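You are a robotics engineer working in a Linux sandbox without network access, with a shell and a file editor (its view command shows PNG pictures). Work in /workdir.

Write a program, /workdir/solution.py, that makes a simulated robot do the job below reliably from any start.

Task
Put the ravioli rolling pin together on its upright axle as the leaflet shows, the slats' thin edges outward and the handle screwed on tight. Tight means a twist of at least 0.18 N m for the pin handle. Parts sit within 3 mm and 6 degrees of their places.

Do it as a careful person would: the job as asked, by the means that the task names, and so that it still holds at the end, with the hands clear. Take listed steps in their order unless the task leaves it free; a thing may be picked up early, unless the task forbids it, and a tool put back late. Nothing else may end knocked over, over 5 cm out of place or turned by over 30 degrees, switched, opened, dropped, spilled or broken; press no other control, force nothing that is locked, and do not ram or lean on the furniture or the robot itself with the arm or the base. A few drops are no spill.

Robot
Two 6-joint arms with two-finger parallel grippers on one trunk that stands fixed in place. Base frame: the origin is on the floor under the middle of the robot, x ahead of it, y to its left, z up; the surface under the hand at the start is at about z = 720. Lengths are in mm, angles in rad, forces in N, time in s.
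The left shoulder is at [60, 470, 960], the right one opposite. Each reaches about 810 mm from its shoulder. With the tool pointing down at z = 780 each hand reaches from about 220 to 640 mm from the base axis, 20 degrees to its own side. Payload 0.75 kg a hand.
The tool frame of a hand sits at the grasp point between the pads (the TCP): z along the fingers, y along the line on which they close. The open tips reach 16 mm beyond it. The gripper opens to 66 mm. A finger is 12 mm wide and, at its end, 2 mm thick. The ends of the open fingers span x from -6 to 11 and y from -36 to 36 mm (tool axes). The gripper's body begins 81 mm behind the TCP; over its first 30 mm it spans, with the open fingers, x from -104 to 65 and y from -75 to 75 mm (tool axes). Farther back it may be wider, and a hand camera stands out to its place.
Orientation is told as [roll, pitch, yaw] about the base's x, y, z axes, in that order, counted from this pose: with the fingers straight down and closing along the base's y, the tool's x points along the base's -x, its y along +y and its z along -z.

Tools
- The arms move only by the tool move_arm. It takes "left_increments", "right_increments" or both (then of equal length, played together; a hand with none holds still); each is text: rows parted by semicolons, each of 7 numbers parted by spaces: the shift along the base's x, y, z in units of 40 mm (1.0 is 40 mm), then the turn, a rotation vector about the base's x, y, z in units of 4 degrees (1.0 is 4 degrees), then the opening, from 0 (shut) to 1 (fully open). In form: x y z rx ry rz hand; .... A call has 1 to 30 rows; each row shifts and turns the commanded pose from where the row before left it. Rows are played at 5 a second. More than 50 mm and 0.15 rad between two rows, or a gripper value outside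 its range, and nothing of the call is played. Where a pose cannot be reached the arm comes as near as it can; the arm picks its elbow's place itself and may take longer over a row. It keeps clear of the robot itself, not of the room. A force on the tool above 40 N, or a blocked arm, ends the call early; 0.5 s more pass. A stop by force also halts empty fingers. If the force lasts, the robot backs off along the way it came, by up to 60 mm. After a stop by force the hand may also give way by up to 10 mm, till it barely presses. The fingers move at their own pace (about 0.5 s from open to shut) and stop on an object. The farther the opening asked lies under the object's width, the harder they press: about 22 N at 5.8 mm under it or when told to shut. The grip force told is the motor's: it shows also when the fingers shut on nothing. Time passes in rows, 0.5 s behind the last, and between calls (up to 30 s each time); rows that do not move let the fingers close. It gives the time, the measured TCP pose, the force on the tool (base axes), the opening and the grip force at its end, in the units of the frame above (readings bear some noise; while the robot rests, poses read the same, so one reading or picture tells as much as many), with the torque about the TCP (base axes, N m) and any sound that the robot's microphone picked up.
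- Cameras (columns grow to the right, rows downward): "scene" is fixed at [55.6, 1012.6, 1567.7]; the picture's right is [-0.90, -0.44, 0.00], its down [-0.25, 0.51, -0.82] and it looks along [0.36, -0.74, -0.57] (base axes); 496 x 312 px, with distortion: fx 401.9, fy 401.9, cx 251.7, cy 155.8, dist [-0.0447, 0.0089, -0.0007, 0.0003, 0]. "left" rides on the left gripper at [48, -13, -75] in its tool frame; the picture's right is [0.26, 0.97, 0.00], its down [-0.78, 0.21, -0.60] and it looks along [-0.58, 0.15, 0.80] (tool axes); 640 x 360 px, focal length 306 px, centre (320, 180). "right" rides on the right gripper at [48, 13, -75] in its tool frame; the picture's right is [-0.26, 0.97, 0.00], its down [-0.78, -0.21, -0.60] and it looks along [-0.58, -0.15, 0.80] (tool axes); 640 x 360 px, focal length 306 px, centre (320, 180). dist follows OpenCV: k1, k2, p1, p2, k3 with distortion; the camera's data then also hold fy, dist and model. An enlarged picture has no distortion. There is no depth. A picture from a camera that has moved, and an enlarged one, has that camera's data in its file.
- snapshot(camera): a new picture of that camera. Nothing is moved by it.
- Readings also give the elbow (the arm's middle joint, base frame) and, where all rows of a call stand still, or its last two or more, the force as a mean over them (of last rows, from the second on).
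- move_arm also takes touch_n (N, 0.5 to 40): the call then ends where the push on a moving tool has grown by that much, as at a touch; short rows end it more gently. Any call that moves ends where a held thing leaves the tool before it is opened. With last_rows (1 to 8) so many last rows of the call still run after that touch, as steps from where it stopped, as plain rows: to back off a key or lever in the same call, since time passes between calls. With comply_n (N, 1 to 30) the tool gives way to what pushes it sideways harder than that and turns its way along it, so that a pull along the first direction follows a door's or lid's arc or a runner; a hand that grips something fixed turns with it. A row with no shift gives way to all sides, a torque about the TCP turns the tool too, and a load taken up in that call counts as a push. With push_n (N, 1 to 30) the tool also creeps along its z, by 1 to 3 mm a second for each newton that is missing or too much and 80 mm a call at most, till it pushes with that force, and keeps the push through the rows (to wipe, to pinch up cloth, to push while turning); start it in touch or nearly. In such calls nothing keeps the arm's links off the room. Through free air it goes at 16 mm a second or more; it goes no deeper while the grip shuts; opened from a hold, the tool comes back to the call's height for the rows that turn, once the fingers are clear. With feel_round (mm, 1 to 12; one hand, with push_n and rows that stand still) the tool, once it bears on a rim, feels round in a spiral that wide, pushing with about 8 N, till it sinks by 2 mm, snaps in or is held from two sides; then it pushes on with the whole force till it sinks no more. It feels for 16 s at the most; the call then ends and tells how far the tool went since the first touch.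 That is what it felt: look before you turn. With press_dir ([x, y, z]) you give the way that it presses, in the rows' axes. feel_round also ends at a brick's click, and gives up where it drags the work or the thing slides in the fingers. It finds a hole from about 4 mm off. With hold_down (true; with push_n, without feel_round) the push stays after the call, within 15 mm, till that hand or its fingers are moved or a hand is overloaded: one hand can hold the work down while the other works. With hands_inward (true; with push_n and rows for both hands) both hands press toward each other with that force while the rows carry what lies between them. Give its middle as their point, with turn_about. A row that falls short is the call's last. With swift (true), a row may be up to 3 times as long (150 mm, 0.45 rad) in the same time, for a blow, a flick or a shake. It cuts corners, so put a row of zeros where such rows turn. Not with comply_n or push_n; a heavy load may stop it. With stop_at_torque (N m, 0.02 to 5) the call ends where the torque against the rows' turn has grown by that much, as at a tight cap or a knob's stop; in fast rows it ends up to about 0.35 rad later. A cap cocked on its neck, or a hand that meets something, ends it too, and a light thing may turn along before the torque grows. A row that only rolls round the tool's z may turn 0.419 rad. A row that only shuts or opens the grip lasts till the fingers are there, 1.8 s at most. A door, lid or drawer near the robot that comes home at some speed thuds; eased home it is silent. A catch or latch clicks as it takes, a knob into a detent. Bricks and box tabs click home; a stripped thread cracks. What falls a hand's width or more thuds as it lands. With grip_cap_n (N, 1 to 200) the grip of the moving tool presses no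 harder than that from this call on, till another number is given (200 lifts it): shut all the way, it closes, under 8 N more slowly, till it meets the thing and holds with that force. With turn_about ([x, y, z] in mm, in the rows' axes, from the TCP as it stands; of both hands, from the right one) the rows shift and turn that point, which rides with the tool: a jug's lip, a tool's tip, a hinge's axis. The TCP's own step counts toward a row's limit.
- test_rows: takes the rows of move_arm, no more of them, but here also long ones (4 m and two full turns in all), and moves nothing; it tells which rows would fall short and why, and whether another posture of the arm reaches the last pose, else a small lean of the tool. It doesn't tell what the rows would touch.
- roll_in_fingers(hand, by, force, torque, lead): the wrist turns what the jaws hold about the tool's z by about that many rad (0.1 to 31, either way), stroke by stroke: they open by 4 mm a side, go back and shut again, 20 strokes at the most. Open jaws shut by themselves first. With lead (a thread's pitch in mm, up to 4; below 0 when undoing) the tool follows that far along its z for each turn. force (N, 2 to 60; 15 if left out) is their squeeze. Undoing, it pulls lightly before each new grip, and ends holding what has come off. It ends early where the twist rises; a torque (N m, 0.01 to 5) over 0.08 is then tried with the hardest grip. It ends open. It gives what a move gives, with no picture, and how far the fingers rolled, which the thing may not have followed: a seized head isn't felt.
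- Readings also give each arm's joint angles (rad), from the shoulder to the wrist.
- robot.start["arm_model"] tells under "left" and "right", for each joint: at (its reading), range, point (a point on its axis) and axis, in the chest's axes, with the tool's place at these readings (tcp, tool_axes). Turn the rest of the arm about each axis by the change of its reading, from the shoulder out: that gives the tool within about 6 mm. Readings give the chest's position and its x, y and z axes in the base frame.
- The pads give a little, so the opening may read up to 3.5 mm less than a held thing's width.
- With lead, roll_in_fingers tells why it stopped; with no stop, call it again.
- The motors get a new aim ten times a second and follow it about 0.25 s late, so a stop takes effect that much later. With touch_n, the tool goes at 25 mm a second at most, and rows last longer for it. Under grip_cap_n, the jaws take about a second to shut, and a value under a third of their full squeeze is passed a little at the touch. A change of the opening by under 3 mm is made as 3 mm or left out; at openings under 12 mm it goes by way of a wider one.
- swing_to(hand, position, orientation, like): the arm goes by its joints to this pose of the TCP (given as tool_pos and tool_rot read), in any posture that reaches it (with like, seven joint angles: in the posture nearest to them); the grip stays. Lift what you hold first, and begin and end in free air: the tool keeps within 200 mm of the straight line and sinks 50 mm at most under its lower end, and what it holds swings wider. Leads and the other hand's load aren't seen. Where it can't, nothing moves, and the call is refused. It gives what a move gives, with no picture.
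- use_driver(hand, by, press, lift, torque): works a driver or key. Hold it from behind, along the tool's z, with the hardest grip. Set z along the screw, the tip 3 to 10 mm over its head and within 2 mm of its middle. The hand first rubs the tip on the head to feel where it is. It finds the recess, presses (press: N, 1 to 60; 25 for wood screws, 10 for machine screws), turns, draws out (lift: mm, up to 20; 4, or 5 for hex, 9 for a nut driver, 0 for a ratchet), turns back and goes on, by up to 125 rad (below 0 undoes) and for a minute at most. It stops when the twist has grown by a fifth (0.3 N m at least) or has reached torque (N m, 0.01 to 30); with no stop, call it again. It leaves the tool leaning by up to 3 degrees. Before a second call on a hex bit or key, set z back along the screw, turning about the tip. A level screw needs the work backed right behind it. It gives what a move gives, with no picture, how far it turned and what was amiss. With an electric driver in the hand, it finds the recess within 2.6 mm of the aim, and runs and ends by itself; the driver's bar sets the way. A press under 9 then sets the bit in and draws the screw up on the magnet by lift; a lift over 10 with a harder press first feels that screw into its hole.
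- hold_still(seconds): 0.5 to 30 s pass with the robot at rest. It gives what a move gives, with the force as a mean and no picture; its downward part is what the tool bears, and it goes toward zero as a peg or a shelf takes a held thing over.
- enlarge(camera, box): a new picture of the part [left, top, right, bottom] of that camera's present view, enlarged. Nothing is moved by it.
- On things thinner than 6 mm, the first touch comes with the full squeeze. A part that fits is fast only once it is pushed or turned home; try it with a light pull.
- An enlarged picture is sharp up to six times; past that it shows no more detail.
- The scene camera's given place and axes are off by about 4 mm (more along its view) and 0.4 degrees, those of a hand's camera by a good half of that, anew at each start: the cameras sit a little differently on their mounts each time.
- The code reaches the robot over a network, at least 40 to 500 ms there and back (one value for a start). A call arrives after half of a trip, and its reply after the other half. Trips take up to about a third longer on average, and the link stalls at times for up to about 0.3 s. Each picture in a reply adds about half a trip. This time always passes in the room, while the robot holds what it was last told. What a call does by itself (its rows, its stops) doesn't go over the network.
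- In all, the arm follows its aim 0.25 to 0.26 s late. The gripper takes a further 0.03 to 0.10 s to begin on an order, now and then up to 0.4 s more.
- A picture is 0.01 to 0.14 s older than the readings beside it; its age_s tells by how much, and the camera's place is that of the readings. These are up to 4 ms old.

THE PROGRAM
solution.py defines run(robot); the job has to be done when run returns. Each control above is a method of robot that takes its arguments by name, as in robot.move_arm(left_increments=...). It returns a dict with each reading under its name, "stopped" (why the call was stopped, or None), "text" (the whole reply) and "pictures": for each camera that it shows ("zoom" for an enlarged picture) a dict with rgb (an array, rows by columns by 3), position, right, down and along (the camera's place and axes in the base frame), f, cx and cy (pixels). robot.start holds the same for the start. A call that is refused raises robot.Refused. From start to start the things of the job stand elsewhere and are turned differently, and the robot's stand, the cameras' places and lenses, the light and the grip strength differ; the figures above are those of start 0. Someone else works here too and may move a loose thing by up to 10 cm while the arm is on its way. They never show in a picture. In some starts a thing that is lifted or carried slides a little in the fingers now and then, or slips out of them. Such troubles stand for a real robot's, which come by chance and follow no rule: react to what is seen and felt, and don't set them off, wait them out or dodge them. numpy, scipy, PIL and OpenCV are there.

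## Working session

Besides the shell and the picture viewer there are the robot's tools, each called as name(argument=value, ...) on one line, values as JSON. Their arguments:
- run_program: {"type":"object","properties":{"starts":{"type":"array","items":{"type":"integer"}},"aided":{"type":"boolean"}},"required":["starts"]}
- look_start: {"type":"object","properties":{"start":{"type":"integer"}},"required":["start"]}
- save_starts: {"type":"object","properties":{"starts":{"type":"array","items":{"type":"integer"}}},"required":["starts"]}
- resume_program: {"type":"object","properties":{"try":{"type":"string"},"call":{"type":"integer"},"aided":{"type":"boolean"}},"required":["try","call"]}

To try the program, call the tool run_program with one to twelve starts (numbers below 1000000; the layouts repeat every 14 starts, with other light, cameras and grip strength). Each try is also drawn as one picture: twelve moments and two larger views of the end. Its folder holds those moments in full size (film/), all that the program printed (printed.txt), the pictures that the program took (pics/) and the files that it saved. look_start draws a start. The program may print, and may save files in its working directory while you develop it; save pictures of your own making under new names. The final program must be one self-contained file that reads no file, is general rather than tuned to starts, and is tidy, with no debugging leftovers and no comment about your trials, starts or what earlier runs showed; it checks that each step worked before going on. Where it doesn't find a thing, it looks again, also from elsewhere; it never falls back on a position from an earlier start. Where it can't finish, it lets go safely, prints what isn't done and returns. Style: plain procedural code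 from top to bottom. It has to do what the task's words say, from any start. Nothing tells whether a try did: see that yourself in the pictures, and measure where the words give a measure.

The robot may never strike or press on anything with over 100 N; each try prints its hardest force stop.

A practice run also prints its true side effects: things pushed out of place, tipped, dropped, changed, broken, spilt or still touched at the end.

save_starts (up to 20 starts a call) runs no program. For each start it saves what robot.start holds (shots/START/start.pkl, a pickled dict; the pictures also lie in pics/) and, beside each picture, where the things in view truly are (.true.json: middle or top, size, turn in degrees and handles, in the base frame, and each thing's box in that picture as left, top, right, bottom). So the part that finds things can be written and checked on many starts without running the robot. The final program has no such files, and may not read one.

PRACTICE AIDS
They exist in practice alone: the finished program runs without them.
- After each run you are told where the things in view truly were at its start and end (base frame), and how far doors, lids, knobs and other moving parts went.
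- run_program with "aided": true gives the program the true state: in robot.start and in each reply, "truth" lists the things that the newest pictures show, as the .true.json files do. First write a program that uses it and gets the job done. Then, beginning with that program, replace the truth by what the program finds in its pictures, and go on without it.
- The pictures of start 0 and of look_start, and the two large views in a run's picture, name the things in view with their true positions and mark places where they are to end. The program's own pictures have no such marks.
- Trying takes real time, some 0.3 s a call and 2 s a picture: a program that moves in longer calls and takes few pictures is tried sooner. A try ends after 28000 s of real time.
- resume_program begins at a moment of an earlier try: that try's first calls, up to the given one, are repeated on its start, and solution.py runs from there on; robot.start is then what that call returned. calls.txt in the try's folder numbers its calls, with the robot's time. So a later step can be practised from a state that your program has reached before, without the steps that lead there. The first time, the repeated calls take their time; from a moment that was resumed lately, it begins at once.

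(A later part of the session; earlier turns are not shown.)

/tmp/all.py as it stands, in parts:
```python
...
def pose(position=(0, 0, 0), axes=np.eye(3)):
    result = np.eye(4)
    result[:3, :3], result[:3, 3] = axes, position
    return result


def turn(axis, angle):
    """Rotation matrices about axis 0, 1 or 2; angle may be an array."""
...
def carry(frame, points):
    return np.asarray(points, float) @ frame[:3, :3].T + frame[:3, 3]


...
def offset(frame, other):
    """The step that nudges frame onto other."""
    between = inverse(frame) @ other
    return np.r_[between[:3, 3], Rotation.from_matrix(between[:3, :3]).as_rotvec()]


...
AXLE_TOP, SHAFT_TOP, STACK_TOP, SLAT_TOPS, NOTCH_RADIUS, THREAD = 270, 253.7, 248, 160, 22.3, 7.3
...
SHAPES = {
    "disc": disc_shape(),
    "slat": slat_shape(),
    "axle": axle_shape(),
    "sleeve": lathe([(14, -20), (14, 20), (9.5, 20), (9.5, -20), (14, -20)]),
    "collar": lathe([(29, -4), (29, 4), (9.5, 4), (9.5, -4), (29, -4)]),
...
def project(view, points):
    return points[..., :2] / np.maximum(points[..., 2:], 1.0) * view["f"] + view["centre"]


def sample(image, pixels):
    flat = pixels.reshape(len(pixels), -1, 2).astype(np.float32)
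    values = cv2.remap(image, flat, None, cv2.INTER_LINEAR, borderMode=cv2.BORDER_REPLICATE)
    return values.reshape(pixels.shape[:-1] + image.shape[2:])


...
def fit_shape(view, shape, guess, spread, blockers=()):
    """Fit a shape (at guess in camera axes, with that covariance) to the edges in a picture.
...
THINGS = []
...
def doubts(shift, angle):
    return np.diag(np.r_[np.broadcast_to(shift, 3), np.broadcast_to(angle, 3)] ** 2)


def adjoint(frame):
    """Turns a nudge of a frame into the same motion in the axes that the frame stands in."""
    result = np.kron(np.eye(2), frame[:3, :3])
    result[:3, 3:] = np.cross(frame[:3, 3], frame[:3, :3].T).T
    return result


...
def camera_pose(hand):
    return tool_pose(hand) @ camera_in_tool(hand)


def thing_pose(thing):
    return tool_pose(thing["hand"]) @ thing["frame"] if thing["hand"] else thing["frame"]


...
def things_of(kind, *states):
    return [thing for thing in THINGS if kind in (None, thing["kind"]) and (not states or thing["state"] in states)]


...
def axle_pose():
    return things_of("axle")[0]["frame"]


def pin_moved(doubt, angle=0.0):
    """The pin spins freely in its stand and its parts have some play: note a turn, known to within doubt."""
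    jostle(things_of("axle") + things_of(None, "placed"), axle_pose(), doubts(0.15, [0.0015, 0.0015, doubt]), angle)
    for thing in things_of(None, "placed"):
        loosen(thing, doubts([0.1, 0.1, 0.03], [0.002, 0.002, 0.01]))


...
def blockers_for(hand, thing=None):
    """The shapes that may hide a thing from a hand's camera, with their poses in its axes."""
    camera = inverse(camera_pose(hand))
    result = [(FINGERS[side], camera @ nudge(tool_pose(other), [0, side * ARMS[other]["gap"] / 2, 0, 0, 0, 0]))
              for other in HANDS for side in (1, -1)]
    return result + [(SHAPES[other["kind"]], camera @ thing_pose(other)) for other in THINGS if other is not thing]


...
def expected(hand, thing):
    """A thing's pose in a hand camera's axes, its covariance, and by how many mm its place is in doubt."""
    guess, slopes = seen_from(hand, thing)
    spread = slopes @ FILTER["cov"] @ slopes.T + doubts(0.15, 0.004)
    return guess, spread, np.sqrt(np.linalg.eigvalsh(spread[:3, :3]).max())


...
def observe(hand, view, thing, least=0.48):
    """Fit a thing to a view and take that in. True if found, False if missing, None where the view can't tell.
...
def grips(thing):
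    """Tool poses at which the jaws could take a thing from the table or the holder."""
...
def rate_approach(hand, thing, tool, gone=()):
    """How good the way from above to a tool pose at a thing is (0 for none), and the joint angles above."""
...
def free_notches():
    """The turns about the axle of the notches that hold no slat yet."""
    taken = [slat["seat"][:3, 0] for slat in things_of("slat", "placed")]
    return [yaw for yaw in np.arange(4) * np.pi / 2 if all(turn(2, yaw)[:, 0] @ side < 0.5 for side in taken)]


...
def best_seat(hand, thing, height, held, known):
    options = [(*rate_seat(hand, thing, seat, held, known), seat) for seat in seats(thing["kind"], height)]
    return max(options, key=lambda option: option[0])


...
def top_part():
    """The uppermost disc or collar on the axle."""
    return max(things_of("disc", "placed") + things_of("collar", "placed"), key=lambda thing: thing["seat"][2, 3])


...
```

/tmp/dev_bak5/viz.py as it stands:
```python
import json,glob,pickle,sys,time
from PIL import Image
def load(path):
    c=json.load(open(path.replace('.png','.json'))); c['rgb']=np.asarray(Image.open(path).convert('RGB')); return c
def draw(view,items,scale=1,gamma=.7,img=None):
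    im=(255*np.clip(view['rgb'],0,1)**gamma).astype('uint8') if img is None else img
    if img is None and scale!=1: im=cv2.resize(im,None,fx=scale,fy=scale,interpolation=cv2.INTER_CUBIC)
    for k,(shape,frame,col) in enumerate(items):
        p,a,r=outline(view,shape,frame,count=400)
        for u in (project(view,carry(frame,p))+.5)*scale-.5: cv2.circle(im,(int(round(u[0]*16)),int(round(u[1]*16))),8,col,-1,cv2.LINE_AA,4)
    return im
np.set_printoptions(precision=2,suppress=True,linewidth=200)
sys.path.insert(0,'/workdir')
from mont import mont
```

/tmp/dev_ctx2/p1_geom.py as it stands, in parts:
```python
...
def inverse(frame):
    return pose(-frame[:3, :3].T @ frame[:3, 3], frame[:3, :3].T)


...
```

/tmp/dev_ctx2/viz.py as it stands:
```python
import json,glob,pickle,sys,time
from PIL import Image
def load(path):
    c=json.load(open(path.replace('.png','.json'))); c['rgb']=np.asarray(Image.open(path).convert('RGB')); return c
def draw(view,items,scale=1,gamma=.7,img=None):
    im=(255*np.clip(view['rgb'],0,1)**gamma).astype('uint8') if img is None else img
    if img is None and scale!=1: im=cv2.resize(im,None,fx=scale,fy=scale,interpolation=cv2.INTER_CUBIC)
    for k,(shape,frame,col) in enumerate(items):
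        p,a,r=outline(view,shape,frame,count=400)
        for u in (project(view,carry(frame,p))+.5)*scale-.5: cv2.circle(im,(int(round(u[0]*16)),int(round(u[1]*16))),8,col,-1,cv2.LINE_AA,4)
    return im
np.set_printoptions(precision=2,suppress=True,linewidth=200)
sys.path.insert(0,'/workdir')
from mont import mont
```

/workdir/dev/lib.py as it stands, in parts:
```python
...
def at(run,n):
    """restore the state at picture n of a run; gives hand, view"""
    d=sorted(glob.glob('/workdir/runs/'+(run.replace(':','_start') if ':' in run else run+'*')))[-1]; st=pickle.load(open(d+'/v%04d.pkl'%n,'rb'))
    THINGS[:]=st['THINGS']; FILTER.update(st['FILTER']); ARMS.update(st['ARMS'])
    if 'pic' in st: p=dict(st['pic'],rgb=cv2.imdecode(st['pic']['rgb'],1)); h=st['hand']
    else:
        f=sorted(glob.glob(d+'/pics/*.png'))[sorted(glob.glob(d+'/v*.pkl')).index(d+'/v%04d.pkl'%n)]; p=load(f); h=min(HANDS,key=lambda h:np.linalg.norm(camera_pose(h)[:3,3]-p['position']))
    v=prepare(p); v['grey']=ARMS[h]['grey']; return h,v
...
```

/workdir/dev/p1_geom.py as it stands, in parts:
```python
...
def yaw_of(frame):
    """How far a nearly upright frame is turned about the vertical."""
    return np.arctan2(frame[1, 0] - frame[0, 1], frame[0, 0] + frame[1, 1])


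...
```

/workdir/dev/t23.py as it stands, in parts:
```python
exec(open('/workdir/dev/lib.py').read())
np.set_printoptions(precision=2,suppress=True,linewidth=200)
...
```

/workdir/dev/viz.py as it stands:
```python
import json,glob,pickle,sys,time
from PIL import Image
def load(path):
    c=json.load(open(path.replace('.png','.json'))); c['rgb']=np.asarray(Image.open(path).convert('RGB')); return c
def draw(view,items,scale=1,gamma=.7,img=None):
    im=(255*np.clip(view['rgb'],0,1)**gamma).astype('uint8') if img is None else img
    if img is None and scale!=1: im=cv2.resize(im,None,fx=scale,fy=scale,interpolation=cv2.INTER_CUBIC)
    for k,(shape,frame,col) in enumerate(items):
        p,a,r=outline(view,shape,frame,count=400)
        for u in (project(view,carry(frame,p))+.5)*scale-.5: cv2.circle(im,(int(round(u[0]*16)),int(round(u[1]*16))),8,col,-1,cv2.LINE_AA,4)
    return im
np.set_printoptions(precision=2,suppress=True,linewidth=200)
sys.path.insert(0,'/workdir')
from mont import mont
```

View /workdir/pics/m.png

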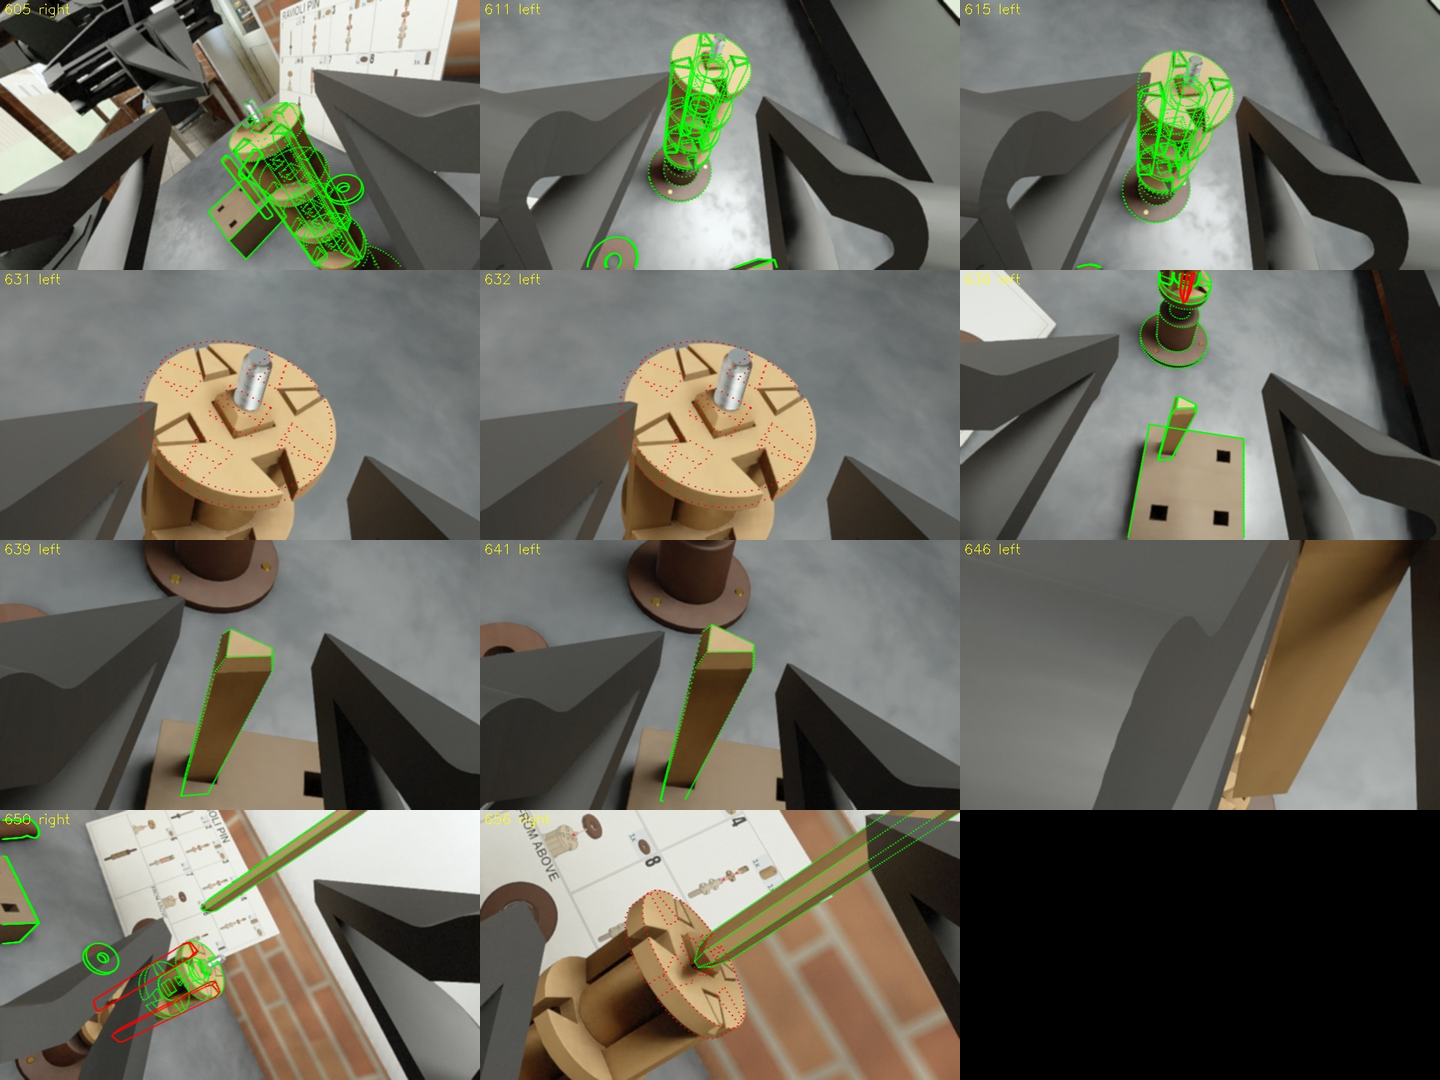

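```bash
cd /workdir && export OMP_NUM_THREADS=1 && cat dev/p2_shapes.py | sed -n 1,102p; for d in runs/028_start* runs/027_start*; do echo -n "$d: "; grep -A3 "gap stud" $d/say.txt | grep "obs l disc placed" | sed 's/.*placed //; s/share //; s/ [0-9]* \[[^]]*\] \[ *[^ ]* *[^ ]* */ /; s/\]//' | tr '\n' '|'; echo; done
```

```text
# ---------------------------------------------------------------- shapes of the parts

AXLE_TOP, SHAFT_TOP, STACK_TOP, SLAT_TOPS, NOTCH_RADIUS, THREAD = 270, 253.7, 248, 160, 22.3, 7.3


def loft(rings):
    """A surface through rings of points: up the outside, then down the inside.

    It holds each edge with the normals of its two faces, and triangles to test what it hides.
    A flat band may be any polygon with holes: its triangles carry signs that cancel outside it.
    """
    rings = np.array(rings, float)
    ahead = np.roll(rings, -1, axis=1)
    a, b, c, d = rings[:-1], ahead[:-1], ahead[1:], rings[1:]
    normals = np.cross(c - a, d - b)
    flat = np.ptp(np.concatenate([a, d], axis=1)[..., 2], axis=1) < 1e-9
    normals[flat] = normals[flat].sum(axis=1, keepdims=True) * UP
    normals = unit(normals)
    count = len(normals) - (not np.allclose(rings[0], rings[-1]))
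    edges = np.concatenate([
        np.stack([a, d, normals, np.roll(normals, 1, axis=1)], axis=2),
        np.stack([d, c, normals, np.roll(normals, -1, axis=0)], axis=2)[:count]]).reshape(-1, 4, 3)
    faces = np.concatenate([np.stack([a, b, c, normals], axis=2), np.stack([a, c, d, normals], axis=2)]).reshape(-1, 4, 3)
    area = np.einsum("ij,ij->i", np.cross(faces[:, 1] - faces[:, 0], faces[:, 2] - faces[:, 0]), faces[:, 3])
    real = (np.linalg.norm(edges[:, 1] - edges[:, 0], axis=1) > 1e-6) & (np.einsum("ij,ij->i", edges[:, 2], edges[:, 3]) < 0.99999)
    return {"edges": edges[real], "faces": faces[abs(area) > 1e-6], "signs": np.sign(area[abs(area) > 1e-6])}


def joined(*shapes):
    return {key: np.concatenate([shape[key] for shape in shapes]) for key in shapes[0]}


def moved(shape, frame):
    edges, faces = shape["edges"] @ frame[:3, :3].T, shape["faces"] @ frame[:3, :3].T
    edges[:, :2] += frame[:3, 3]
    faces[:, :3] += frame[:3, 3]
    return {"edges": edges, "faces": faces, "signs": shape["signs"]}


def ring(outline, z):
    return np.c_[np.array(outline, float), np.full(len(outline), z)]


def fourfold(quarter):
    return np.vstack([np.array(quarter, float) @ turn(2, k * np.pi / 2)[:2, :2].T for k in range(4)])


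def circle(radius, count=32):
    angles = np.arange(count) * 2 * np.pi / count
    return radius * np.c_[np.cos(angles), np.sin(angles)]


def lathe(profile):
    return loft([ring(circle(radius), z) for radius, z in profile])


def prism(levels):
    """A closed solid through (outline, z) levels."""
    middle = [np.tile(np.mean(levels[i][0], axis=0), (len(levels[i][0]), 1)) for i in (0, -1)]
    return loft([ring(middle[0], levels[0][1])] + [ring(*level) for level in levels] + [ring(middle[1], levels[-1][1])])


def disc_shape():
    arc = np.linspace(0.092, np.pi / 2 - 0.092, 8)
    rim = fourfold(np.vstack([[(15.2, -5.8), (15.2, 5.8)], 29 * np.c_[np.cos(arc), np.sin(arc)]]))
    hole = fourfold(np.c_[np.full(10, 7.15), np.linspace(-7.15, 7.15, 11)[:-1]])
    return loft([ring(rim, -4), ring(rim, 4), ring(hole, 4), ring(hole, -4), ring(rim, -4)])


def slat_shape():
    body = [(-7, -5.5), (7, -2), (7, 2), (-7, 5.5)]
    end = [(-5.3, -4), (5.3, -1.1), (5.3, 1.1), (-5.3, 4)]
    return prism([(end, -75.8), (body, -70.3), (body, 70.3), (end, 75.8)])


def axle_shape():
    stand = [(0, 0), (50, 0), (50, 7.6), (27, 7.6), (27, 57.3), (13, 57.3), (13, 64), (10.5, 76), (15, 88)]
    shaft, top = fourfold([(6.95, -6), (6.95, 6)]), fourfold([(5, -4.1), (5, 4.1)])
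    return joined(lathe(stand + [(29, 88), (29, 96), (0, 96)]), prism([(shaft, 96), (shaft, 250.6), (top, 253.7)]),
                  lathe([(0, 253.7), (3.75, 253.7), (3.75, 268), (3, 270), (0, 270)]))


def finger_shape(side, whole):
    """A finger in the tool's axes, from its pad: all of it, or only the straight end."""
    levels = [(-66, -25, 29, 7, 33), (-57, -25, 33, 7, 33), (-47, -25, 29, 6, 30)][:3 * whole]
    levels += [(-36, -20.3, 17.8, 5.2, 24.7), (16, -1.8, 9, 0, 0.05)]
    return prism([(np.array([(x0, y0 * side), (x1, y0 * side), (x1, y1 * side), (x0, y1 * side)])[::side], z)
                  for z, x0, x1, y0, y1 in levels])


FINGERS = {side: finger_shape(side, True) for side in (1, -1)}
FINGER_ENDS = {side: finger_shape(side, False) for side in (1, -1)}
SHAPES = {
    "disc": disc_shape(),
    "slat": slat_shape(),
    "axle": axle_shape(),
    "sleeve": lathe([(14, -20), (14, 20), (9.5, 20), (9.5, -20), (14, -20)]),
    "collar": lathe([(29, -4), (29, 4), (9.5, 4), (9.5, -4), (29, -4)]),
    "handle": lathe([(0, -40), (15, -40), (10.5, -28), (13, -16), (13, 34), (9.5, 40), (0, 40)]),
    "holder": prism([(fourfold([(50, 50)]), 0), (fourfold([(50, 50)]), 55)]),
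}

runs/028_start14: True 0.94 1.4|True 0.82 -2.9|True 0.86 -6.1|True 0.83 -1.2|
runs/028_start15: True 0.84 2.4|True 0.82 -3.5|True 0.80 -1.1|True 0.82 -10.8|
runs/028_start17: True 0.92 -0.7|True 0.86 -1.8|True 0.85 -3.7|True 0.89 -3. |
runs/028_start19: True 0.89 -5.2|True 0.91 -7.6|True 0.96 -0.9|True 0.85 -3.3|
runs/028_start20: True 0.92 0.4|True 0.81 -3.5|True 0.86 -0.2|True 0.79 -4.2|
runs/028_start21: True 0.91 3.1|True 0.96 0. |True 0.90 -3. |True 0.95 -7.2|
runs/028_start22: True 0.91 -7.5|True 0.90 -2.5|True 0.95 -1.5|True 0.81 -8.3|
runs/028_start23: True 0.84 0.7|True 0.89 -2.8|True 0.78 -5.8|False 0.53 0.4|
runs/028_start24: True 0.90 -3.5|True 0.86 -2.2|False 0.43 -2.9|False 0.41 -7.4|
runs/028_start25: True 0.91 4.9|True 0.95 -6.7|True 0.87 -1.3|True 0.94 -4. |
runs/028_start26: True 0.94 -0.1|True 0.81 -4.3|True 0.94 -0.9|True 0.85 -5.2|
runs/028_start27: True 0.89 -9.9|True 0.94 0.1|True 0.80 0.2|True 0.88 -4.7|
runs/027_start1: True 0.87 1.1|True 0.80 -1.4|True 0.88 -3. |True 0.77 -2.4|
runs/027_start10: True 0.83 3.3|True 0.87 -1.9|
runs/027_start11: True 0.92 3.7|True 0.90 1.7|True 0.92 -5.2|
runs/027_start12: True 0.93 -0.9|True 0.84 -2.1|True 0.81 -1. |True 0.86 -3.5|
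runs/027_start2: True 0.92 -0.3|True 0.93 -1.8|True 0.94 -2. |True 0.95 -2.5|
runs/027_start3: True 0.90 -6.9|True 0.93 -1.4|True 0.82 -2.2|True 0.84 -2.7|
runs/027_start4: True 0.91 -1.5|True 0.76 -3.1|True 0.88 -0.5|True 0.87 -3.6|
runs/027_start5: True 0.92 -1.4|
runs/027_start6: 
runs/027_start7: True 0.88 -0.4|True 0.90 -0.7|True 0.89 -2.4|
runs/027_start8: True 0.90 -3.3|True 0.96 -2.2|True 0.83 -2.7|True 0.82 -2.8|
runs/027_start9: True 0.87 1.3|True 0.84 -2.7|True 0.91 -1.4|True 0.83 -3.4|
```

```bash
cd /workdir && export OMP_NUM_THREADS=1 && cat > dev/t29.py <<'E'
exec(open('/workdir/dev/lib.py').read())
import re
np.set_printoptions(precision=2,suppress=True,linewidth=200)
def say(*a): pass
def best_turn(hand,view):
    disc=top_part(); guess,spread,_=expected(hand,disc); fits=[]
    blockers=blockers_for(hand)[:4]+[(SHAPES['axle'],inverse(camera_pose(hand))@axle_pose())]
    for a in np.radians(np.arange(-30,46,15)):
        spin=pose(axes=turn(2,a*np.sign(disc['seat'][2,2])))
        fit=fit_shape(view,SHAPES['disc'],guess@spin,adjoint(inverse(spin))@spread@adjoint(inverse(spin)).T+doubts(0,[0,0,.08]),blockers)
        fits.append((fit['share'] if fit else 0, a+offset(guess@spin,fit['frame'])[5]*np.sign(disc['seat'][2,2]) if fit else 0))
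    return sorted(fits,reverse=True)
for d in sorted(glob.glob('runs/028_start*')+glob.glob('runs/027_start*'))[int(sys.argv[1]) if len(sys.argv)>1 else 0::2]:
    L=open(d+'/say.txt').read().split('\n'); ns=[]
    for i,l in enumerate(L):
        if 'gap stud' in l:
            for m in L[i+1:i+4]:
                if 'obs l disc placed' in m: ns.append(int(re.match(r'\[(\d+)',m).group(1))); break
    for n in sorted(set(ns)):
        h,v=at(d[5:].replace('_start',':'),n)
        f=best_turn(h,v); pin_moved(.05,f[0][1]); r=observe(h,v,top_part())
        g=top_part()['frame']@inverse(top_part()['seat']); o=[]
        taken=free_notches()
        for yaw in np.arange(4)*np.pi/2:
            fr=g@pose(axes=turn(2,yaw))@pose([NOTCH_RADIUS,0,172]); guess=inverse(camera_pose(h))@fr
            bl=blockers_for(h)[:4]+[(SHAPES[t['kind']],inverse(camera_pose(h))@thing_pose(t)) for t in THINGS if t['kind']!='slat']
            fit=fit_shape(v,SHAPES['slat'],guess,doubts([.6,.6,.3],[.002,.002,.04]),bl)
            top=carry(guess,[(x,y,75.8) for x in (-3,-1,1,3) for y in (-.6,.6)]); face=carry(guess,[(x,y,76) for x in (-3,0,3) for y in (-9,9)])
            rel=np.median(sample(v['level'],project(v,top)))/np.median(sample(v['level'],project(v,face)))
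            o.append('%s %s %.2f'%('-' if any(abs(yaw-t)<.1 for t in taken) else 'S', '%.2f/%d'%(fit['share'],fit['count']) if fit else None,rel))
        print(d[5:],n,r,' '.join('%.2f@%d'%(s,np.degrees(a)) for s,a in f[:6:2]),'|',' | '.join(o),flush=True)
E
sed -i '1a import sys' dev/t29.py; (python3 dev/t29.py 0 > /tmp/o0 2>&1 & python3 dev/t29.py 1 > /tmp/o1 2>&1; wait); cat /tmp/o0 /tmp/o1
```

```text
027_start1 520 True 0.87@1 0.86@1 0.41@27 | - 0.39/221 0.23 | - 0.32/188 0.17 | S 0.92/50 0.98 | - 0.50/66 0.31
027_start1 595 True 0.81@-1 0.79@-1 0.36@-25 | - 0.27/319 0.50 | S 0.92/144 0.98 | S None 1.31 | - 0.60/150 0.48
027_start1 670 True 0.82@-2 0.44@11 0.35@46 | S 0.94/50 0.98 | S 0.94/86 0.99 | S 0.95/250 1.01 | - 0.23/228 0.17
027_start1 751 True 0.74@-2 0.73@-2 0.43@-23 | S 0.80/125 0.99 | S 0.87/457 0.99 | S 0.96/380 1.01 | S 0.73/75 0.98
027_start11 508 True 0.91@3 0.51@-7 0.42@43 | - 0.49/247 0.18 | - 0.29/224 0.18 | S 0.71/66 1.20 | - 0.60/85 0.33
027_start11 613 True 0.87@1 0.86@1 0.46@-22 | - 0.40/163 0.18 | S 0.70/50 0.98 | S 0.98/52 1.00 | - 0.36/217 0.20
027_start11 706 True 0.88@-5 0.55@5 0.44@48 | S 0.88/48 0.99 | S 0.98/52 1.00 | S 0.87/230 1.00 | - 0.41/156 0.21
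027_start2 649 True 0.91@0 0.91@0 0.40@42 | - 0.37/226 0.20 | - 0.25/224 0.19 | S 0.92/50 0.98 | - 0.45/88 0.31
027_start2 714 True 0.90@-1 0.63@1 0.45@-16 | - 0.34/157 0.28 | S 0.94/47 0.99 | S 1.00/52 1.00 | - 0.50/227 0.18
027_start2 799 True 0.89@-2 0.89@-2 0.46@-19 | S 0.94/49 1.00 | S 0.96/53 0.99 | S 0.79/229 1.00 | - 0.37/151 0.32
027_start2 900 True 0.85@-2 0.85@-2 0.46@25 | S 0.89/56 0.99 | S 0.91/223 1.00 | S 0.72/219 1.00 | S 1.00/47 1.00
027_start4 448 True 0.90@-1 0.46@-24 0.43@25 | - 0.49/243 0.41 | - 0.43/180 0.42 | S 0.97/37 1.00 | - 0.46/46 0.35
027_start4 529 True 0.78@-3 0.40@-24 0.37@28 | - 0.30/313 0.54 | S 0.81/181 0.99 | S None 1.12 | - 0.51/118 0.51
027_start4 606 True 0.82@0 0.52@-11 0.42@-19 | S 0.98/47 1.01 | S 1.00/52 1.00 | S 0.87/239 1.00 | - 0.37/157 0.28
027_start4 689 True 0.84@-3 0.41@19 0.40@54 | S 0.81/115 1.00 | S 0.90/216 1.00 | S 0.98/395 1.01 | S 0.81/77 1.00
027_start8 523 True 0.88@-3 0.86@-3 0.42@-26 | - 0.35/79 0.41 | - 0.44/227 0.53 | S 0.92/111 0.99 | - 0.74/35 0.49
027_start8 613 True 0.91@-2 0.49@9 0.44@21 | - 0.39/185 0.41 | S 0.91/45 0.99 | S 0.96/53 1.00 | - 0.56/231 0.31
027_start8 710 True 0.80@-2 0.80@-2 0.37@-28 | S 0.92/62 0.97 | S 0.85/130 1.00 | S 0.96/457 1.00 | - 0.26/393 0.16
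027_start8 800 True 0.80@-2 0.76@-2 0.48@32 | S 0.85/122 0.99 | S 0.94/233 1.00 | S 0.94/387 1.00 | S 0.81/75 0.99
028_start14 474 True 0.93@1 0.48@-10 0.43@-17 | - 0.45/229 0.15 | - 0.44/171 0.31 | S 0.95/43 0.99 | - 0.39/54 0.33
028_start14 569 True 0.82@-2 0.81@-3 0.38@26 | - 0.28/352 0.51 | S 0.91/153 0.99 | S None 1.23 | - 0.63/154 0.49
028_start14 656 True 0.86@-6 0.46@22 0.41@-24 | S 0.93/56 0.99 | S 0.86/74 0.99 | S 0.95/251 0.99 | - 0.26/230 0.14
028_start14 723 True 0.76@-1 0.76@-1 0.38@-26 | S 0.80/120 1.00 | S 0.94/452 1.00 | S 0.96/395 1.00 | S 0.87/76 0.99
028_start17 505 True 0.91@0 0.90@0 0.43@22 | - 0.36/208 0.31 | - 0.39/151 0.58 | S 0.94/49 0.99 | - 0.45/58 0.31
028_start17 587 True 0.86@-1 0.85@-1 0.37@32 | - 0.24/323 0.51 | S 0.82/175 1.00 | S None 1.10 | - 0.38/121 0.49
028_start17 661 True 0.81@-3 0.43@23 0.36@-31 | S 0.91/67 0.99 | S 0.91/126 1.00 | S 0.95/456 0.99 | - 0.23/410 0.18
028_start17 729 True 0.86@-3 0.84@-2 0.43@29 | S 0.76/120 1.00 | S 0.94/234 1.00 | S 0.96/393 1.00 | S 0.80/79 1.00
028_start20 508 True 0.92@0 0.91@0 0.45@-27 | - 0.47/234 0.12 | - 0.42/172 0.35 | S 0.91/47 0.99 | - 0.50/54 0.26
028_start20 591 True 0.82@-3 0.80@-3 0.40@31 | - 0.29/327 0.48 | S 0.94/144 0.99 | S None 1.45 | - 0.56/154 0.47
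028_start20 669 True 0.86@0 0.85@0 0.39@29 | S 0.95/147 0.99 | S None 0.80 | S 0.88/178 1.01 | - 0.27/350 0.49
028_start20 749 True 0.78@-4 0.43@12 0.41@30 | S 0.80/118 1.00 | S 0.96/444 1.00 | S 0.95/373 0.99 | S 0.81/79 0.99
028_start22 645 True 0.89@-7 0.53@1 0.44@25 | - 0.42/214 0.12 | - 0.41/295 0.73 | S 0.91/47 0.99 | S 0.93/61 0.99
028_start22 730 True 0.86@-2 0.85@-2 0.46@29 | - 0.42/153 0.59 | S 0.92/48 0.99 | S 0.88/58 0.99 | S 0.90/315 1.01
028_start22 817 True 0.86@-1 0.85@-1 0.45@20 | S 0.93/94 0.99 | S 0.73/49 0.99 | S 0.92/117 1.00 | S 0.92/306 1.00
028_start22 846 True 0.85@-8 0.46@-30 0.41@51 | S 0.62/126 0.99 | S 0.94/237 1.00 | S 0.96/371 0.99 | S 0.81/78 1.00
028_start24 456 True 0.88@-3 0.87@-3 0.39@-24 | - 0.49/213 0.31 | - 0.26/218 0.13 | S 0.89/54 0.99 | - 0.60/65 0.26
028_start24 553 True 0.87@-2 0.85@-2 0.35@-33 | - 0.28/354 0.46 | S 0.83/215 0.99 | S None 1.46 | - 0.37/97 0.42
028_start24 631 True 0.85@-34 0.56@-29 0.43@37 | S 0.87/75 1.00 | S 0.88/57 1.00 | S 0.85/289 0.98 | - 0.33/239 0.18
028_start26 605 True 0.92@0 0.92@0 0.44@28 | - 0.47/216 0.20 | - 0.43/188 0.42 | S 0.88/49 0.99 | - 0.58/50 0.29
028_start26 689 True 0.81@-4 0.47@13 0.36@-22 | - 0.31/320 0.53 | S 0.93/169 0.99 | S None 1.31 | - 0.59/157 0.50
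028_start26 789 True 0.89@0 0.89@0 0.43@-30 | S 0.95/44 0.99 | S 0.95/55 1.00 | S 0.91/236 1.00 | - 0.37/185 0.49
028_start26 870 True 0.80@-5 0.57@0 0.40@21 | S 0.79/121 1.00 | S 0.95/225 0.99 | S 0.96/386 1.00 | S 0.79/78 0.99
027_start10 629 True 0.83@3 0.49@-7 0.39@30 | - 0.40/126 0.45 | - 0.34/323 0.48 | S 0.96/152 0.99 | - None 0.86
027_start10 716 True 0.87@-1 0.86@-1 0.40@-20 | - 0.33/370 0.16 | S 0.82/60 0.98 | S 0.98/139 1.00 | - 0.50/420 0.22
027_start12 535 True 0.91@0 0.91@0 0.45@18 | - 0.45/172 0.31 | - 0.41/178 0.31 | S 0.89/47 0.99 | - 0.45/56 0.26
027_start12 611 True 0.84@-2 0.84@-2 0.42@-24 | - 0.29/325 0.46 | S 0.97/144 0.99 | S None 1.25 | - 0.52/126 0.39
027_start12 691 True 0.81@0 0.81@0 0.38@-19 | S 0.89/187 0.99 | S None 1.03 | S 0.91/157 1.00 | - 0.28/316 0.44
027_start12 789 True 0.80@-3 0.59@0 0.41@29 | S 0.84/119 0.99 | S 0.94/231 1.00 | S 0.96/378 1.00 | S 0.72/80 0.99
027_start3 500 True 0.89@-6 0.47@-19 0.42@49 | - 0.38/71 0.45 | - 0.41/206 0.56 | S 0.92/126 0.99 | - 0.56/34 0.78
027_start3 588 True 0.89@-1 0.84@-1 0.42@27 | - 0.43/217 0.54 | S 0.93/109 0.99 | S 0.97/34 0.98 | - 0.37/87 0.45
027_start3 689 True 0.84@-2 0.81@-2 0.38@-26 | S 0.85/175 1.00 | S None 1.22 | S 0.86/160 1.00 | - 0.30/325 0.51
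027_start3 766 True 0.79@-2 0.78@-2 0.42@-28 | S 0.78/118 0.99 | S 0.95/455 1.01 | S 0.96/376 0.99 | S 0.83/77 1.00
027_start5 531 True 0.91@-1 0.91@-1 0.46@17 | - 0.44/237 0.16 | - 0.36/173 0.35 | S 0.89/44 1.00 | - 0.58/50 0.28
027_start7 523 True 0.85@0 0.85@0 0.39@27 | - 0.32/56 0.57 | - 0.49/162 0.41 | S 0.88/86 0.99 | - 0.35/54 0.66
027_start7 619 True 0.88@0 0.87@0 0.41@-29 | - 0.41/169 0.16 | S 0.70/64 0.99 | S 0.96/52 1.00 | - 0.35/194 0.22
027_start7 704 True 0.87@-2 0.53@12 0.42@-25 | S 0.91/57 0.99 | S 0.96/52 1.00 | S 0.80/236 1.01 | - 0.43/176 0.21
027_start9 523 True 0.86@1 0.86@1 0.40@-31 | - 0.37/222 0.22 | - 0.31/213 0.15 | S 0.90/50 0.95 | - 0.48/89 0.31
027_start9 653 True 0.85@-2 0.83@-2 0.37@-18 | - 0.35/343 0.54 | S 0.94/166 0.99 | S None 1.17 | - 0.52/134 0.47
027_start9 757 True 0.90@-1 0.90@-1 0.37@30 | S 0.92/180 1.00 | S None 1.16 | S 0.74/134 0.99 | - 0.31/345 0.54
027_start9 850 True 0.80@-3 0.79@-3 0.39@34 | S 0.79/117 1.00 | S 0.95/233 1.00 | S 0.96/398 1.00 | S 0.80/80 0.99
028_start15 454 True 0.86@2 0.84@2 0.34@-28 | - 0.37/92 0.49 | - 0.30/387 0.56 | S 0.89/194 1.00 | - None 1.17
028_start15 551 True 0.81@-3 0.73@-2 0.37@29 | - 0.32/325 0.54 | S 0.94/146 1.00 | S None 1.16 | - 0.58/149 0.54
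028_start15 625 True 0.81@-1 0.79@-1 0.37@-22 | S 0.85/175 0.99 | S None 1.17 | S 0.76/176 1.00 | - 0.28/321 0.55
028_start15 708 True 0.83@-11 0.43@50 0.40@18 | S 0.82/84 0.99 | S 0.88/187 1.01 | S 0.96/380 1.00 | S 0.65/105 1.00
028_start19 475 True 0.87@-5 0.86@-5 0.43@18 | - 0.36/74 0.48 | - 0.39/203 0.56 | S 0.92/144 1.00 | - None 0.85
028_start19 593 True 0.88@-7 0.52@3 0.42@26 | - 0.41/185 0.66 | S 0.96/48 0.99 | S 0.92/59 0.99 | - 0.43/207 0.08
028_start19 673 True 0.90@0 0.89@0 0.44@-26 | S 0.87/46 0.99 | S 0.93/55 1.00 | S 0.94/241 1.00 | - 0.38/182 0.49
028_start19 758 True 0.82@-3 0.80@-3 0.42@-21 | S 0.87/119 0.99 | S 0.91/233 1.00 | S 0.97/409 0.99 | S 0.76/80 0.99
028_start21 627 True 0.88@3 0.87@3 0.42@-28 | - 0.35/57 0.67 | S 0.90/106 1.01 | S 0.76/192 0.99 | S 0.96/56 0.99
028_start21 656 True 0.89@0 0.60@5 0.45@-28 | - 0.44/237 0.24 | S 0.95/74 0.98 | S 0.98/45 0.99 | S 0.80/176 0.99
028_start21 759 True 0.82@-3 0.81@-2 0.42@19 | S 0.89/57 0.98 | S 0.94/82 0.99 | S 0.92/60 0.99 | S 0.86/152 0.97
028_start21 782 True 0.86@-7 0.50@-20 0.45@20 | S 0.83/59 0.99 | S 0.82/212 1.01 | S 0.91/180 0.99 | S 0.96/48 1.00
028_start23 528 True 0.85@0 0.84@0 0.37@28 | - 0.45/148 0.44 | - 0.33/332 0.47 | S 0.95/155 0.99 | - None 1.18
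028_start23 1108 True 0.86@-2 0.46@8 0.41@23 | S 0.84/237 0.99 | S 0.98/146 0.98 | S 0.87/47 1.19 | - 0.91/127 0.99
028_start23 1136 True 0.78@-6 0.46@8 0.40@-20 | S 0.85/61 0.99 | S 0.83/121 0.97 | S 0.87/437 1.00 | - 0.90/394 0.99
028_start25 499 True 0.91@4 0.50@20 0.42@41 | - 0.33/225 0.19 | - 0.32/180 0.16 | S 0.76/59 1.09 | - 0.59/87 0.30
028_start25 582 True 0.91@-6 0.51@-19 0.43@48 | - 0.42/156 0.17 | S 0.96/49 0.99 | S 1.00/52 0.99 | - 0.44/189 0.30
028_start25 691 True 0.86@-1 0.63@3 0.42@-31 | S 0.88/48 0.97 | S 0.99/81 0.98 | S 0.97/237 1.00 | - 0.31/200 0.14
028_start25 776 True 0.84@-4 0.55@5 0.46@52 | S 0.93/54 0.99 | S 0.89/228 0.99 | S 0.81/201 1.00 | S 0.98/45 0.99
028_start27 486 True 0.86@-9 0.46@-24 0.41@53 | - 0.35/63 0.50 | - 0.39/239 0.57 | S 0.91/117 1.01 | - 0.48/33 0.94
028_start27 565 True 0.90@0 0.89@0 0.45@25 | - 0.39/174 0.36 | S 0.94/47 0.99 | S 0.96/53 1.00 | - 0.53/236 0.16
028_start27 652 True 0.79@0 0.77@0 0.35@39 | S 0.84/63 0.95 | S 0.91/133 0.99 | S 0.94/430 1.00 | - 0.22/404 0.18
028_start27 761 True 0.83@-4 0.44@23 0.39@-26 | S 0.66/122 1.00 | S 0.97/420 1.01 | S 0.96/380 1.00 | S 0.81/81 1.00
```

```bash
cd /workdir && export OMP_NUM_THREADS=1 && cat > /tmp/a.py <<'E'
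exec(open('/workdir/dev/lib.py').read())
np.set_printoptions(precision=2,suppress=True,linewidth=200)
for n in (810,836,862,776):
    h,v=at('028:24',n); sl=things_of('slat','loose')[0]; print(n,sl['frame'][:3], 'free',[round(np.degrees(y+yaw_of(axle_pose()))%360) for y in free_notches()])
    known={}
    for tool in grips(sl):
        r,j=rate_approach('left',sl,tool); held=inverse(tool)@sl['frame']
        s=best_seat('left',sl,172,held,known)
        al=held.copy(); a=np.arctan2(held[1,1],held[1,0]); a=(a+np.pi/2)%np.pi-np.pi/2; al=held@pose(axes=turn(2,a))
        s2=best_seat('left',sl,172,al,{})
        print('  z',tool[:3,2],'x',tool[:3,0],'appr %.2f seat %.2f  aligned(%.0f) %.2f'%(r,s[0],np.degrees(a),s2[0]), s2[1][[0,-1]].ravel() if s2[0] else '')
E
python3 /tmp/a.py; cat dev/p1_geom.py | sed -n 1,62p
```

```text
810 [[  0.     0.    -1.   356.59]
 [  0.97  -0.24   0.   112.19]
 [ -0.24  -0.97  -0.   723.44]] free [177]
  z [-0.17  0.   -0.98] x [-0.98  0.    0.17] appr 1.43 seat 0.00  aligned(-14) 0.00 
  z [-0.17  0.   -0.98] x [ 0.98 -0.   -0.17] appr 1.49 seat 0.00  aligned(-14) 0.00 
  z [-0.34  0.   -0.94] x [-0.94  0.    0.34] appr 0.83 seat 0.00  aligned(-14) 0.00 
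  z [-0.34  0.   -0.94] x [ 0.94 -0.   -0.34] appr 0.92 seat 0.00  aligned(-14) 0.00 
  z [-0.5   0.   -0.87] x [-0.87  0.    0.5 ] appr 0.00 seat 0.00  aligned(-14) 0.00 
  z [-0.5   0.   -0.87] x [ 0.87 -0.   -0.5 ] appr 0.00 seat 0.00  aligned(-14) 0.00 
  z [ 0.17 -0.   -0.98] x [ 0.98 -0.    0.17] appr 0.00 seat 0.00  aligned(-14) 1.28 [ 0.48  0.57  0.99  1.38  1.15 -1.48  0.48  0.76  1.32  1.63  1.11 -2.06]
  z [ 0.17 -0.   -0.98] x [-0.98  0.   -0.17] appr 1.50 seat 0.99  aligned(-14) 1.89 [0.47 0.56 1.01 1.39 1.15 1.64 0.47 0.76 1.33 1.64 1.11 1.07]
  z [ 0.34 -0.   -0.94] x [ 0.94 -0.    0.34] appr 0.00 seat 0.00  aligned(-14) 1.29 [ 0.49  0.6   0.82  1.13  1.21 -1.26  0.49  0.71  1.28  1.41  1.04 -1.86]
  z [ 0.34 -0.   -0.94] x [-0.94  0.   -0.34] appr 1.50 seat 0.00  aligned(-14) 1.89 [0.49 0.59 0.84 1.14 1.21 1.87 0.49 0.71 1.29 1.41 1.04 1.26]
  z [ 0.5  -0.   -0.87] x [ 0.87 -0.    0.5 ] appr 0.00 seat 0.00  aligned(-14) 0.80 [ 0.52  0.71  0.5   0.91  1.37 -1.01  0.52  0.69  1.2   1.15  1.01 -1.64]
  z [ 0.5  -0.   -0.87] x [-0.87  0.   -0.5 ] appr 0.00 seat 0.00  aligned(-14) 1.60 [0.51 0.69 0.56 0.92 1.35 2.1  0.51 0.69 1.21 1.16 1.01 1.49]
836 [[ -0.     0.    -1.   346.45]
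 [  0.97  -0.24  -0.    96.62]
 [ -0.24  -0.97  -0.   723.51]] free [178]
  z [-0.17 -0.   -0.98] x [-0.98 -0.    0.17] appr 0.00 seat 0.00  aligned(-14) 0.00 
  z [-0.17 -0.   -0.98] x [ 0.98  0.   -0.17] appr 1.44 seat 0.00  aligned(-14) 0.00 
  z [-0.34 -0.   -0.94] x [-0.94 -0.    0.34] appr 0.00 seat 0.00  aligned(-14) 0.00 
  z [-0.34 -0.   -0.94] x [ 0.94  0.   -0.34] appr 0.88 seat 0.00  aligned(-14) 0.00 
  z [-0.5  -0.   -0.87] x [-0.87 -0.    0.5 ] appr 0.00 seat 0.00  aligned(-14) 0.00 
  z [-0.5  -0.   -0.87] x [ 0.87  0.   -0.5 ] appr 0.00 seat 0.00  aligned(-14) 0.00 
  z [ 0.17  0.   -0.98] x [0.98 0.   0.17] appr 0.00 seat 0.00  aligned(-14) 1.28 [ 0.48  0.57  0.99  1.38  1.15 -1.48  0.48  0.76  1.32  1.63  1.11 -2.06]
  z [ 0.17  0.   -0.98] x [-0.98 -0.   -0.17] appr 1.50 seat 1.00  aligned(-14) 1.89 [0.48 0.56 1.01 1.39 1.14 1.64 0.48 0.76 1.33 1.64 1.11 1.07]
  z [ 0.34  0.   -0.94] x [0.94 0.   0.34] appr 0.00 seat 0.00  aligned(-14) 1.29 [ 0.49  0.6   0.82  1.13  1.21 -1.26  0.49  0.71  1.28  1.41  1.03 -1.86]
  z [ 0.34  0.   -0.94] x [-0.94 -0.   -0.34] appr 0.00 seat 0.00  aligned(-14) 1.89 [0.49 0.59 0.84 1.14 1.21 1.87 0.49 0.71 1.29 1.41 1.04 1.26]
  z [ 0.5   0.   -0.87] x [0.87 0.   0.5 ] appr 0.00 seat 0.00  aligned(-14) 0.81 [ 0.52  0.71  0.5   0.91  1.37 -1.01  0.52  0.69  1.2   1.15  1.01 -1.64]
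  z [ 0.5   0.   -0.87] x [-0.87 -0.   -0.5 ] appr 0.00 seat 0.00  aligned(-14) 1.60 [0.51 0.68 0.56 0.92 1.35 2.1  0.51 0.69 1.21 1.16 1.01 1.49]
862 [[ -0.     0.    -1.   337.02]
 [  0.97  -0.24  -0.    53.22]
 [ -0.24  -0.97  -0.   723.6 ]] free [177]
  z [-0.17 -0.   -0.98] x [-0.98 -0.    0.17] appr 0.00 seat 0.00  aligned(-14) 0.00 
  z [-0.17 -0.   -0.98] x [ 0.98  0.   -0.17] appr 0.98 seat 0.00  aligned(-14) 0.00 
  z [-0.34 -0.   -0.94] x [-0.94 -0.    0.34] appr 0.00 seat 0.00  aligned(-14) 0.00 
  z [-0.34 -0.   -0.94] x [ 0.94  0.   -0.34] appr 0.00 seat 0.00  aligned(-14) 0.00 
  z [-0.5  -0.   -0.87] x [-0.87 -0.    0.5 ] appr 0.00 seat 0.00  aligned(-14) 0.00 
  z [-0.5  -0.   -0.87] x [ 0.87  0.   -0.5 ] appr 0.00 seat 0.00  aligned(-14) 0.00 
  z [ 0.17  0.   -0.98] x [0.98 0.   0.17] appr 0.00 seat 0.00  aligned(-14) 1.28 [ 0.48  0.57  0.99  1.38  1.15 -1.48  0.48  0.76  1.32  1.63  1.11 -2.06]
  z [ 0.17  0.   -0.98] x [-0.98 -0.   -0.17] appr 1.50 seat 1.00  aligned(-14) 1.89 [0.48 0.57 1.01 1.39 1.15 1.64 0.48 0.76 1.33 1.63 1.12 1.07]
  z [ 0.34  0.   -0.94] x [0.94 0.   0.34] appr 0.00 seat 0.00  aligned(-14) 1.29 [ 0.49  0.6   0.81  1.13  1.21 -1.26  0.49  0.71  1.28  1.41  1.04 -1.87]
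  z [ 0.34  0.   -0.94] x [-0.94 -0.   -0.34] appr 0.00 seat 0.00  aligned(-14) 1.89 [0.49 0.59 0.84 1.14 1.21 1.86 0.49 0.72 1.29 1.41 1.04 1.26]
  z [ 0.5   0.   -0.87] x [0.87 0.   0.5 ] appr 0.00 seat 0.00  aligned(-14) 0.79 [ 0.52  0.71  0.5   0.91  1.37 -1.02  0.52  0.69  1.2   1.15  1.01 -1.64]
  z [ 0.5   0.   -0.87] x [-0.87 -0.   -0.5 ] appr 0.00 seat 0.00  aligned(-14) 1.59 [0.51 0.69 0.56 0.92 1.36 2.09 0.51 0.69 1.21 1.16 1.01 1.49]
776 [[  0.03  -0.    -1.   363.92]
 [  0.97  -0.24   0.03  43.16]
 [ -0.24  -0.97  -0.   723.41]] free [177]
  z [-0.17  0.   -0.98] x [-0.98  0.03  0.17] appr 0.00 seat 0.00  aligned(-14) 0.00 
  z [-0.17  0.   -0.98] x [ 0.98 -0.03 -0.17] appr 0.00 seat 0.00  aligned(-14) 0.00 
  z [-0.34  0.01 -0.94] x [-0.94  0.02  0.34] appr 0.00 seat 0.00  aligned(-14) 0.00 
  z [-0.34  0.01 -0.94] x [ 0.94 -0.02 -0.34] appr 0.00 seat 0.00  aligned(-14) 0.00 
  z [-0.5   0.01 -0.87] x [-0.87  0.02  0.5 ] appr 0.00 seat 0.00  aligned(-14) 0.00 
  z [-0.5   0.01 -0.87] x [ 0.87 -0.02 -0.5 ] appr 0.00 seat 0.00  aligned(-14) 0.00 
  z [ 0.17 -0.   -0.98] x [ 0.98 -0.03  0.17] appr 0.00 seat 0.00  aligned(-14) 1.28 [ 0.48  0.57  0.98  1.37  1.16 -1.47  0.48  0.76  1.31  1.62  1.12 -2.05]
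  z [ 0.17 -0.   -0.98] x [-0.98  0.03 -0.17] appr 1.50 seat 0.00  aligned(-14) 1.89 [0.47 0.57 1.   1.38 1.15 1.65 0.47 0.77 1.32 1.63 1.12 1.08]
  z [ 0.34 -0.01 -0.94] x [ 0.94 -0.02  0.34] appr 0.00 seat 0.00  aligned(-14) 1.29 [ 0.49  0.61  0.8   1.13  1.22 -1.25  0.49  0.72  1.27  1.4   1.04 -1.86]
  z [ 0.34 -0.01 -0.94] x [-0.94  0.02 -0.34] appr 1.50 seat 0.00  aligned(-14) 1.89 [0.49 0.6  0.83 1.14 1.22 1.87 0.49 0.72 1.28 1.4  1.04 1.27]
  z [ 0.5  -0.01 -0.87] x [ 0.87 -0.02  0.5 ] appr 0.00 seat 0.00  aligned(-14) 0.69 [ 0.52  0.73  0.47  0.91  1.39 -1.01  0.52  0.7   1.19  1.14  1.02 -1.63]
  z [ 0.5  -0.01 -0.87] x [-0.87  0.02 -0.5 ] appr 1.50 seat 0.00  aligned(-14) 1.51 [0.51 0.7  0.54 0.91 1.37 2.1  0.51 0.69 1.2  1.15 1.02 1.49]
import itertools

import cv2
import numpy as np
from numpy.linalg import inv as inverse
from scipy.spatial.transform import Rotation

# ---------------------------------------------------------------- poses (4 x 4, mm and rad)

UP = np.array([0.0, 0.0, 1.0])
TOOL_DOWN = np.diag([-1.0, 1.0, -1.0])


def pose(position=(0, 0, 0), axes=np.eye(3)):
    result = np.eye(4)
    result[:3, :3], result[:3, 3] = axes, position
    return result


def turn(axis, angle):
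    """Rotation matrices about axis 0, 1 or 2; angle may be an array."""
    result = np.zeros(np.shape(angle) + (3, 3))
    a, b = (axis + 1) % 3, (axis + 2) % 3
    result[..., axis, axis] = 1
    result[..., a, a] = result[..., b, b] = np.cos(angle)
    result[..., b, a] = np.sin(angle)
    result[..., a, b] = -np.sin(angle)
    return result


def carry(frame, points):
    return np.asarray(points, float) @ frame[:3, :3].T + frame[:3, 3]


def nudge(frame, step):
    """The frame shifted by step[:3] and turned by step[3:], in its own axes."""
    return frame @ pose(step[:3], cv2.Rodrigues(np.array(step[3:], float))[0])


def offset(frame, other):
    """The step that nudges frame onto other."""
    between = inverse(frame) @ other
    return np.r_[between[:3, 3], Rotation.from_matrix(between[:3, :3]).as_rotvec()]


def shifted(frame, shift):
    return pose(frame[:3, 3] + shift, frame[:3, :3])


def yaw_of(frame):
    """How far a nearly upright frame is turned about the vertical."""
    return np.arctan2(frame[1, 0] - frame[0, 1], frame[0, 0] + frame[1, 1])


def unit(vectors):
    return vectors / (np.linalg.norm(vectors, axis=-1, keepdims=True) + 1e-12)


def tool_axes(azimuth, lean, camera_above):
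    """Tool axes that lean from straight down toward an azimuth, the jaws closing level."""
    return turn(2, azimuth) @ turn(1, np.pi - lean) @ turn(2, np.pi * camera_above)
```

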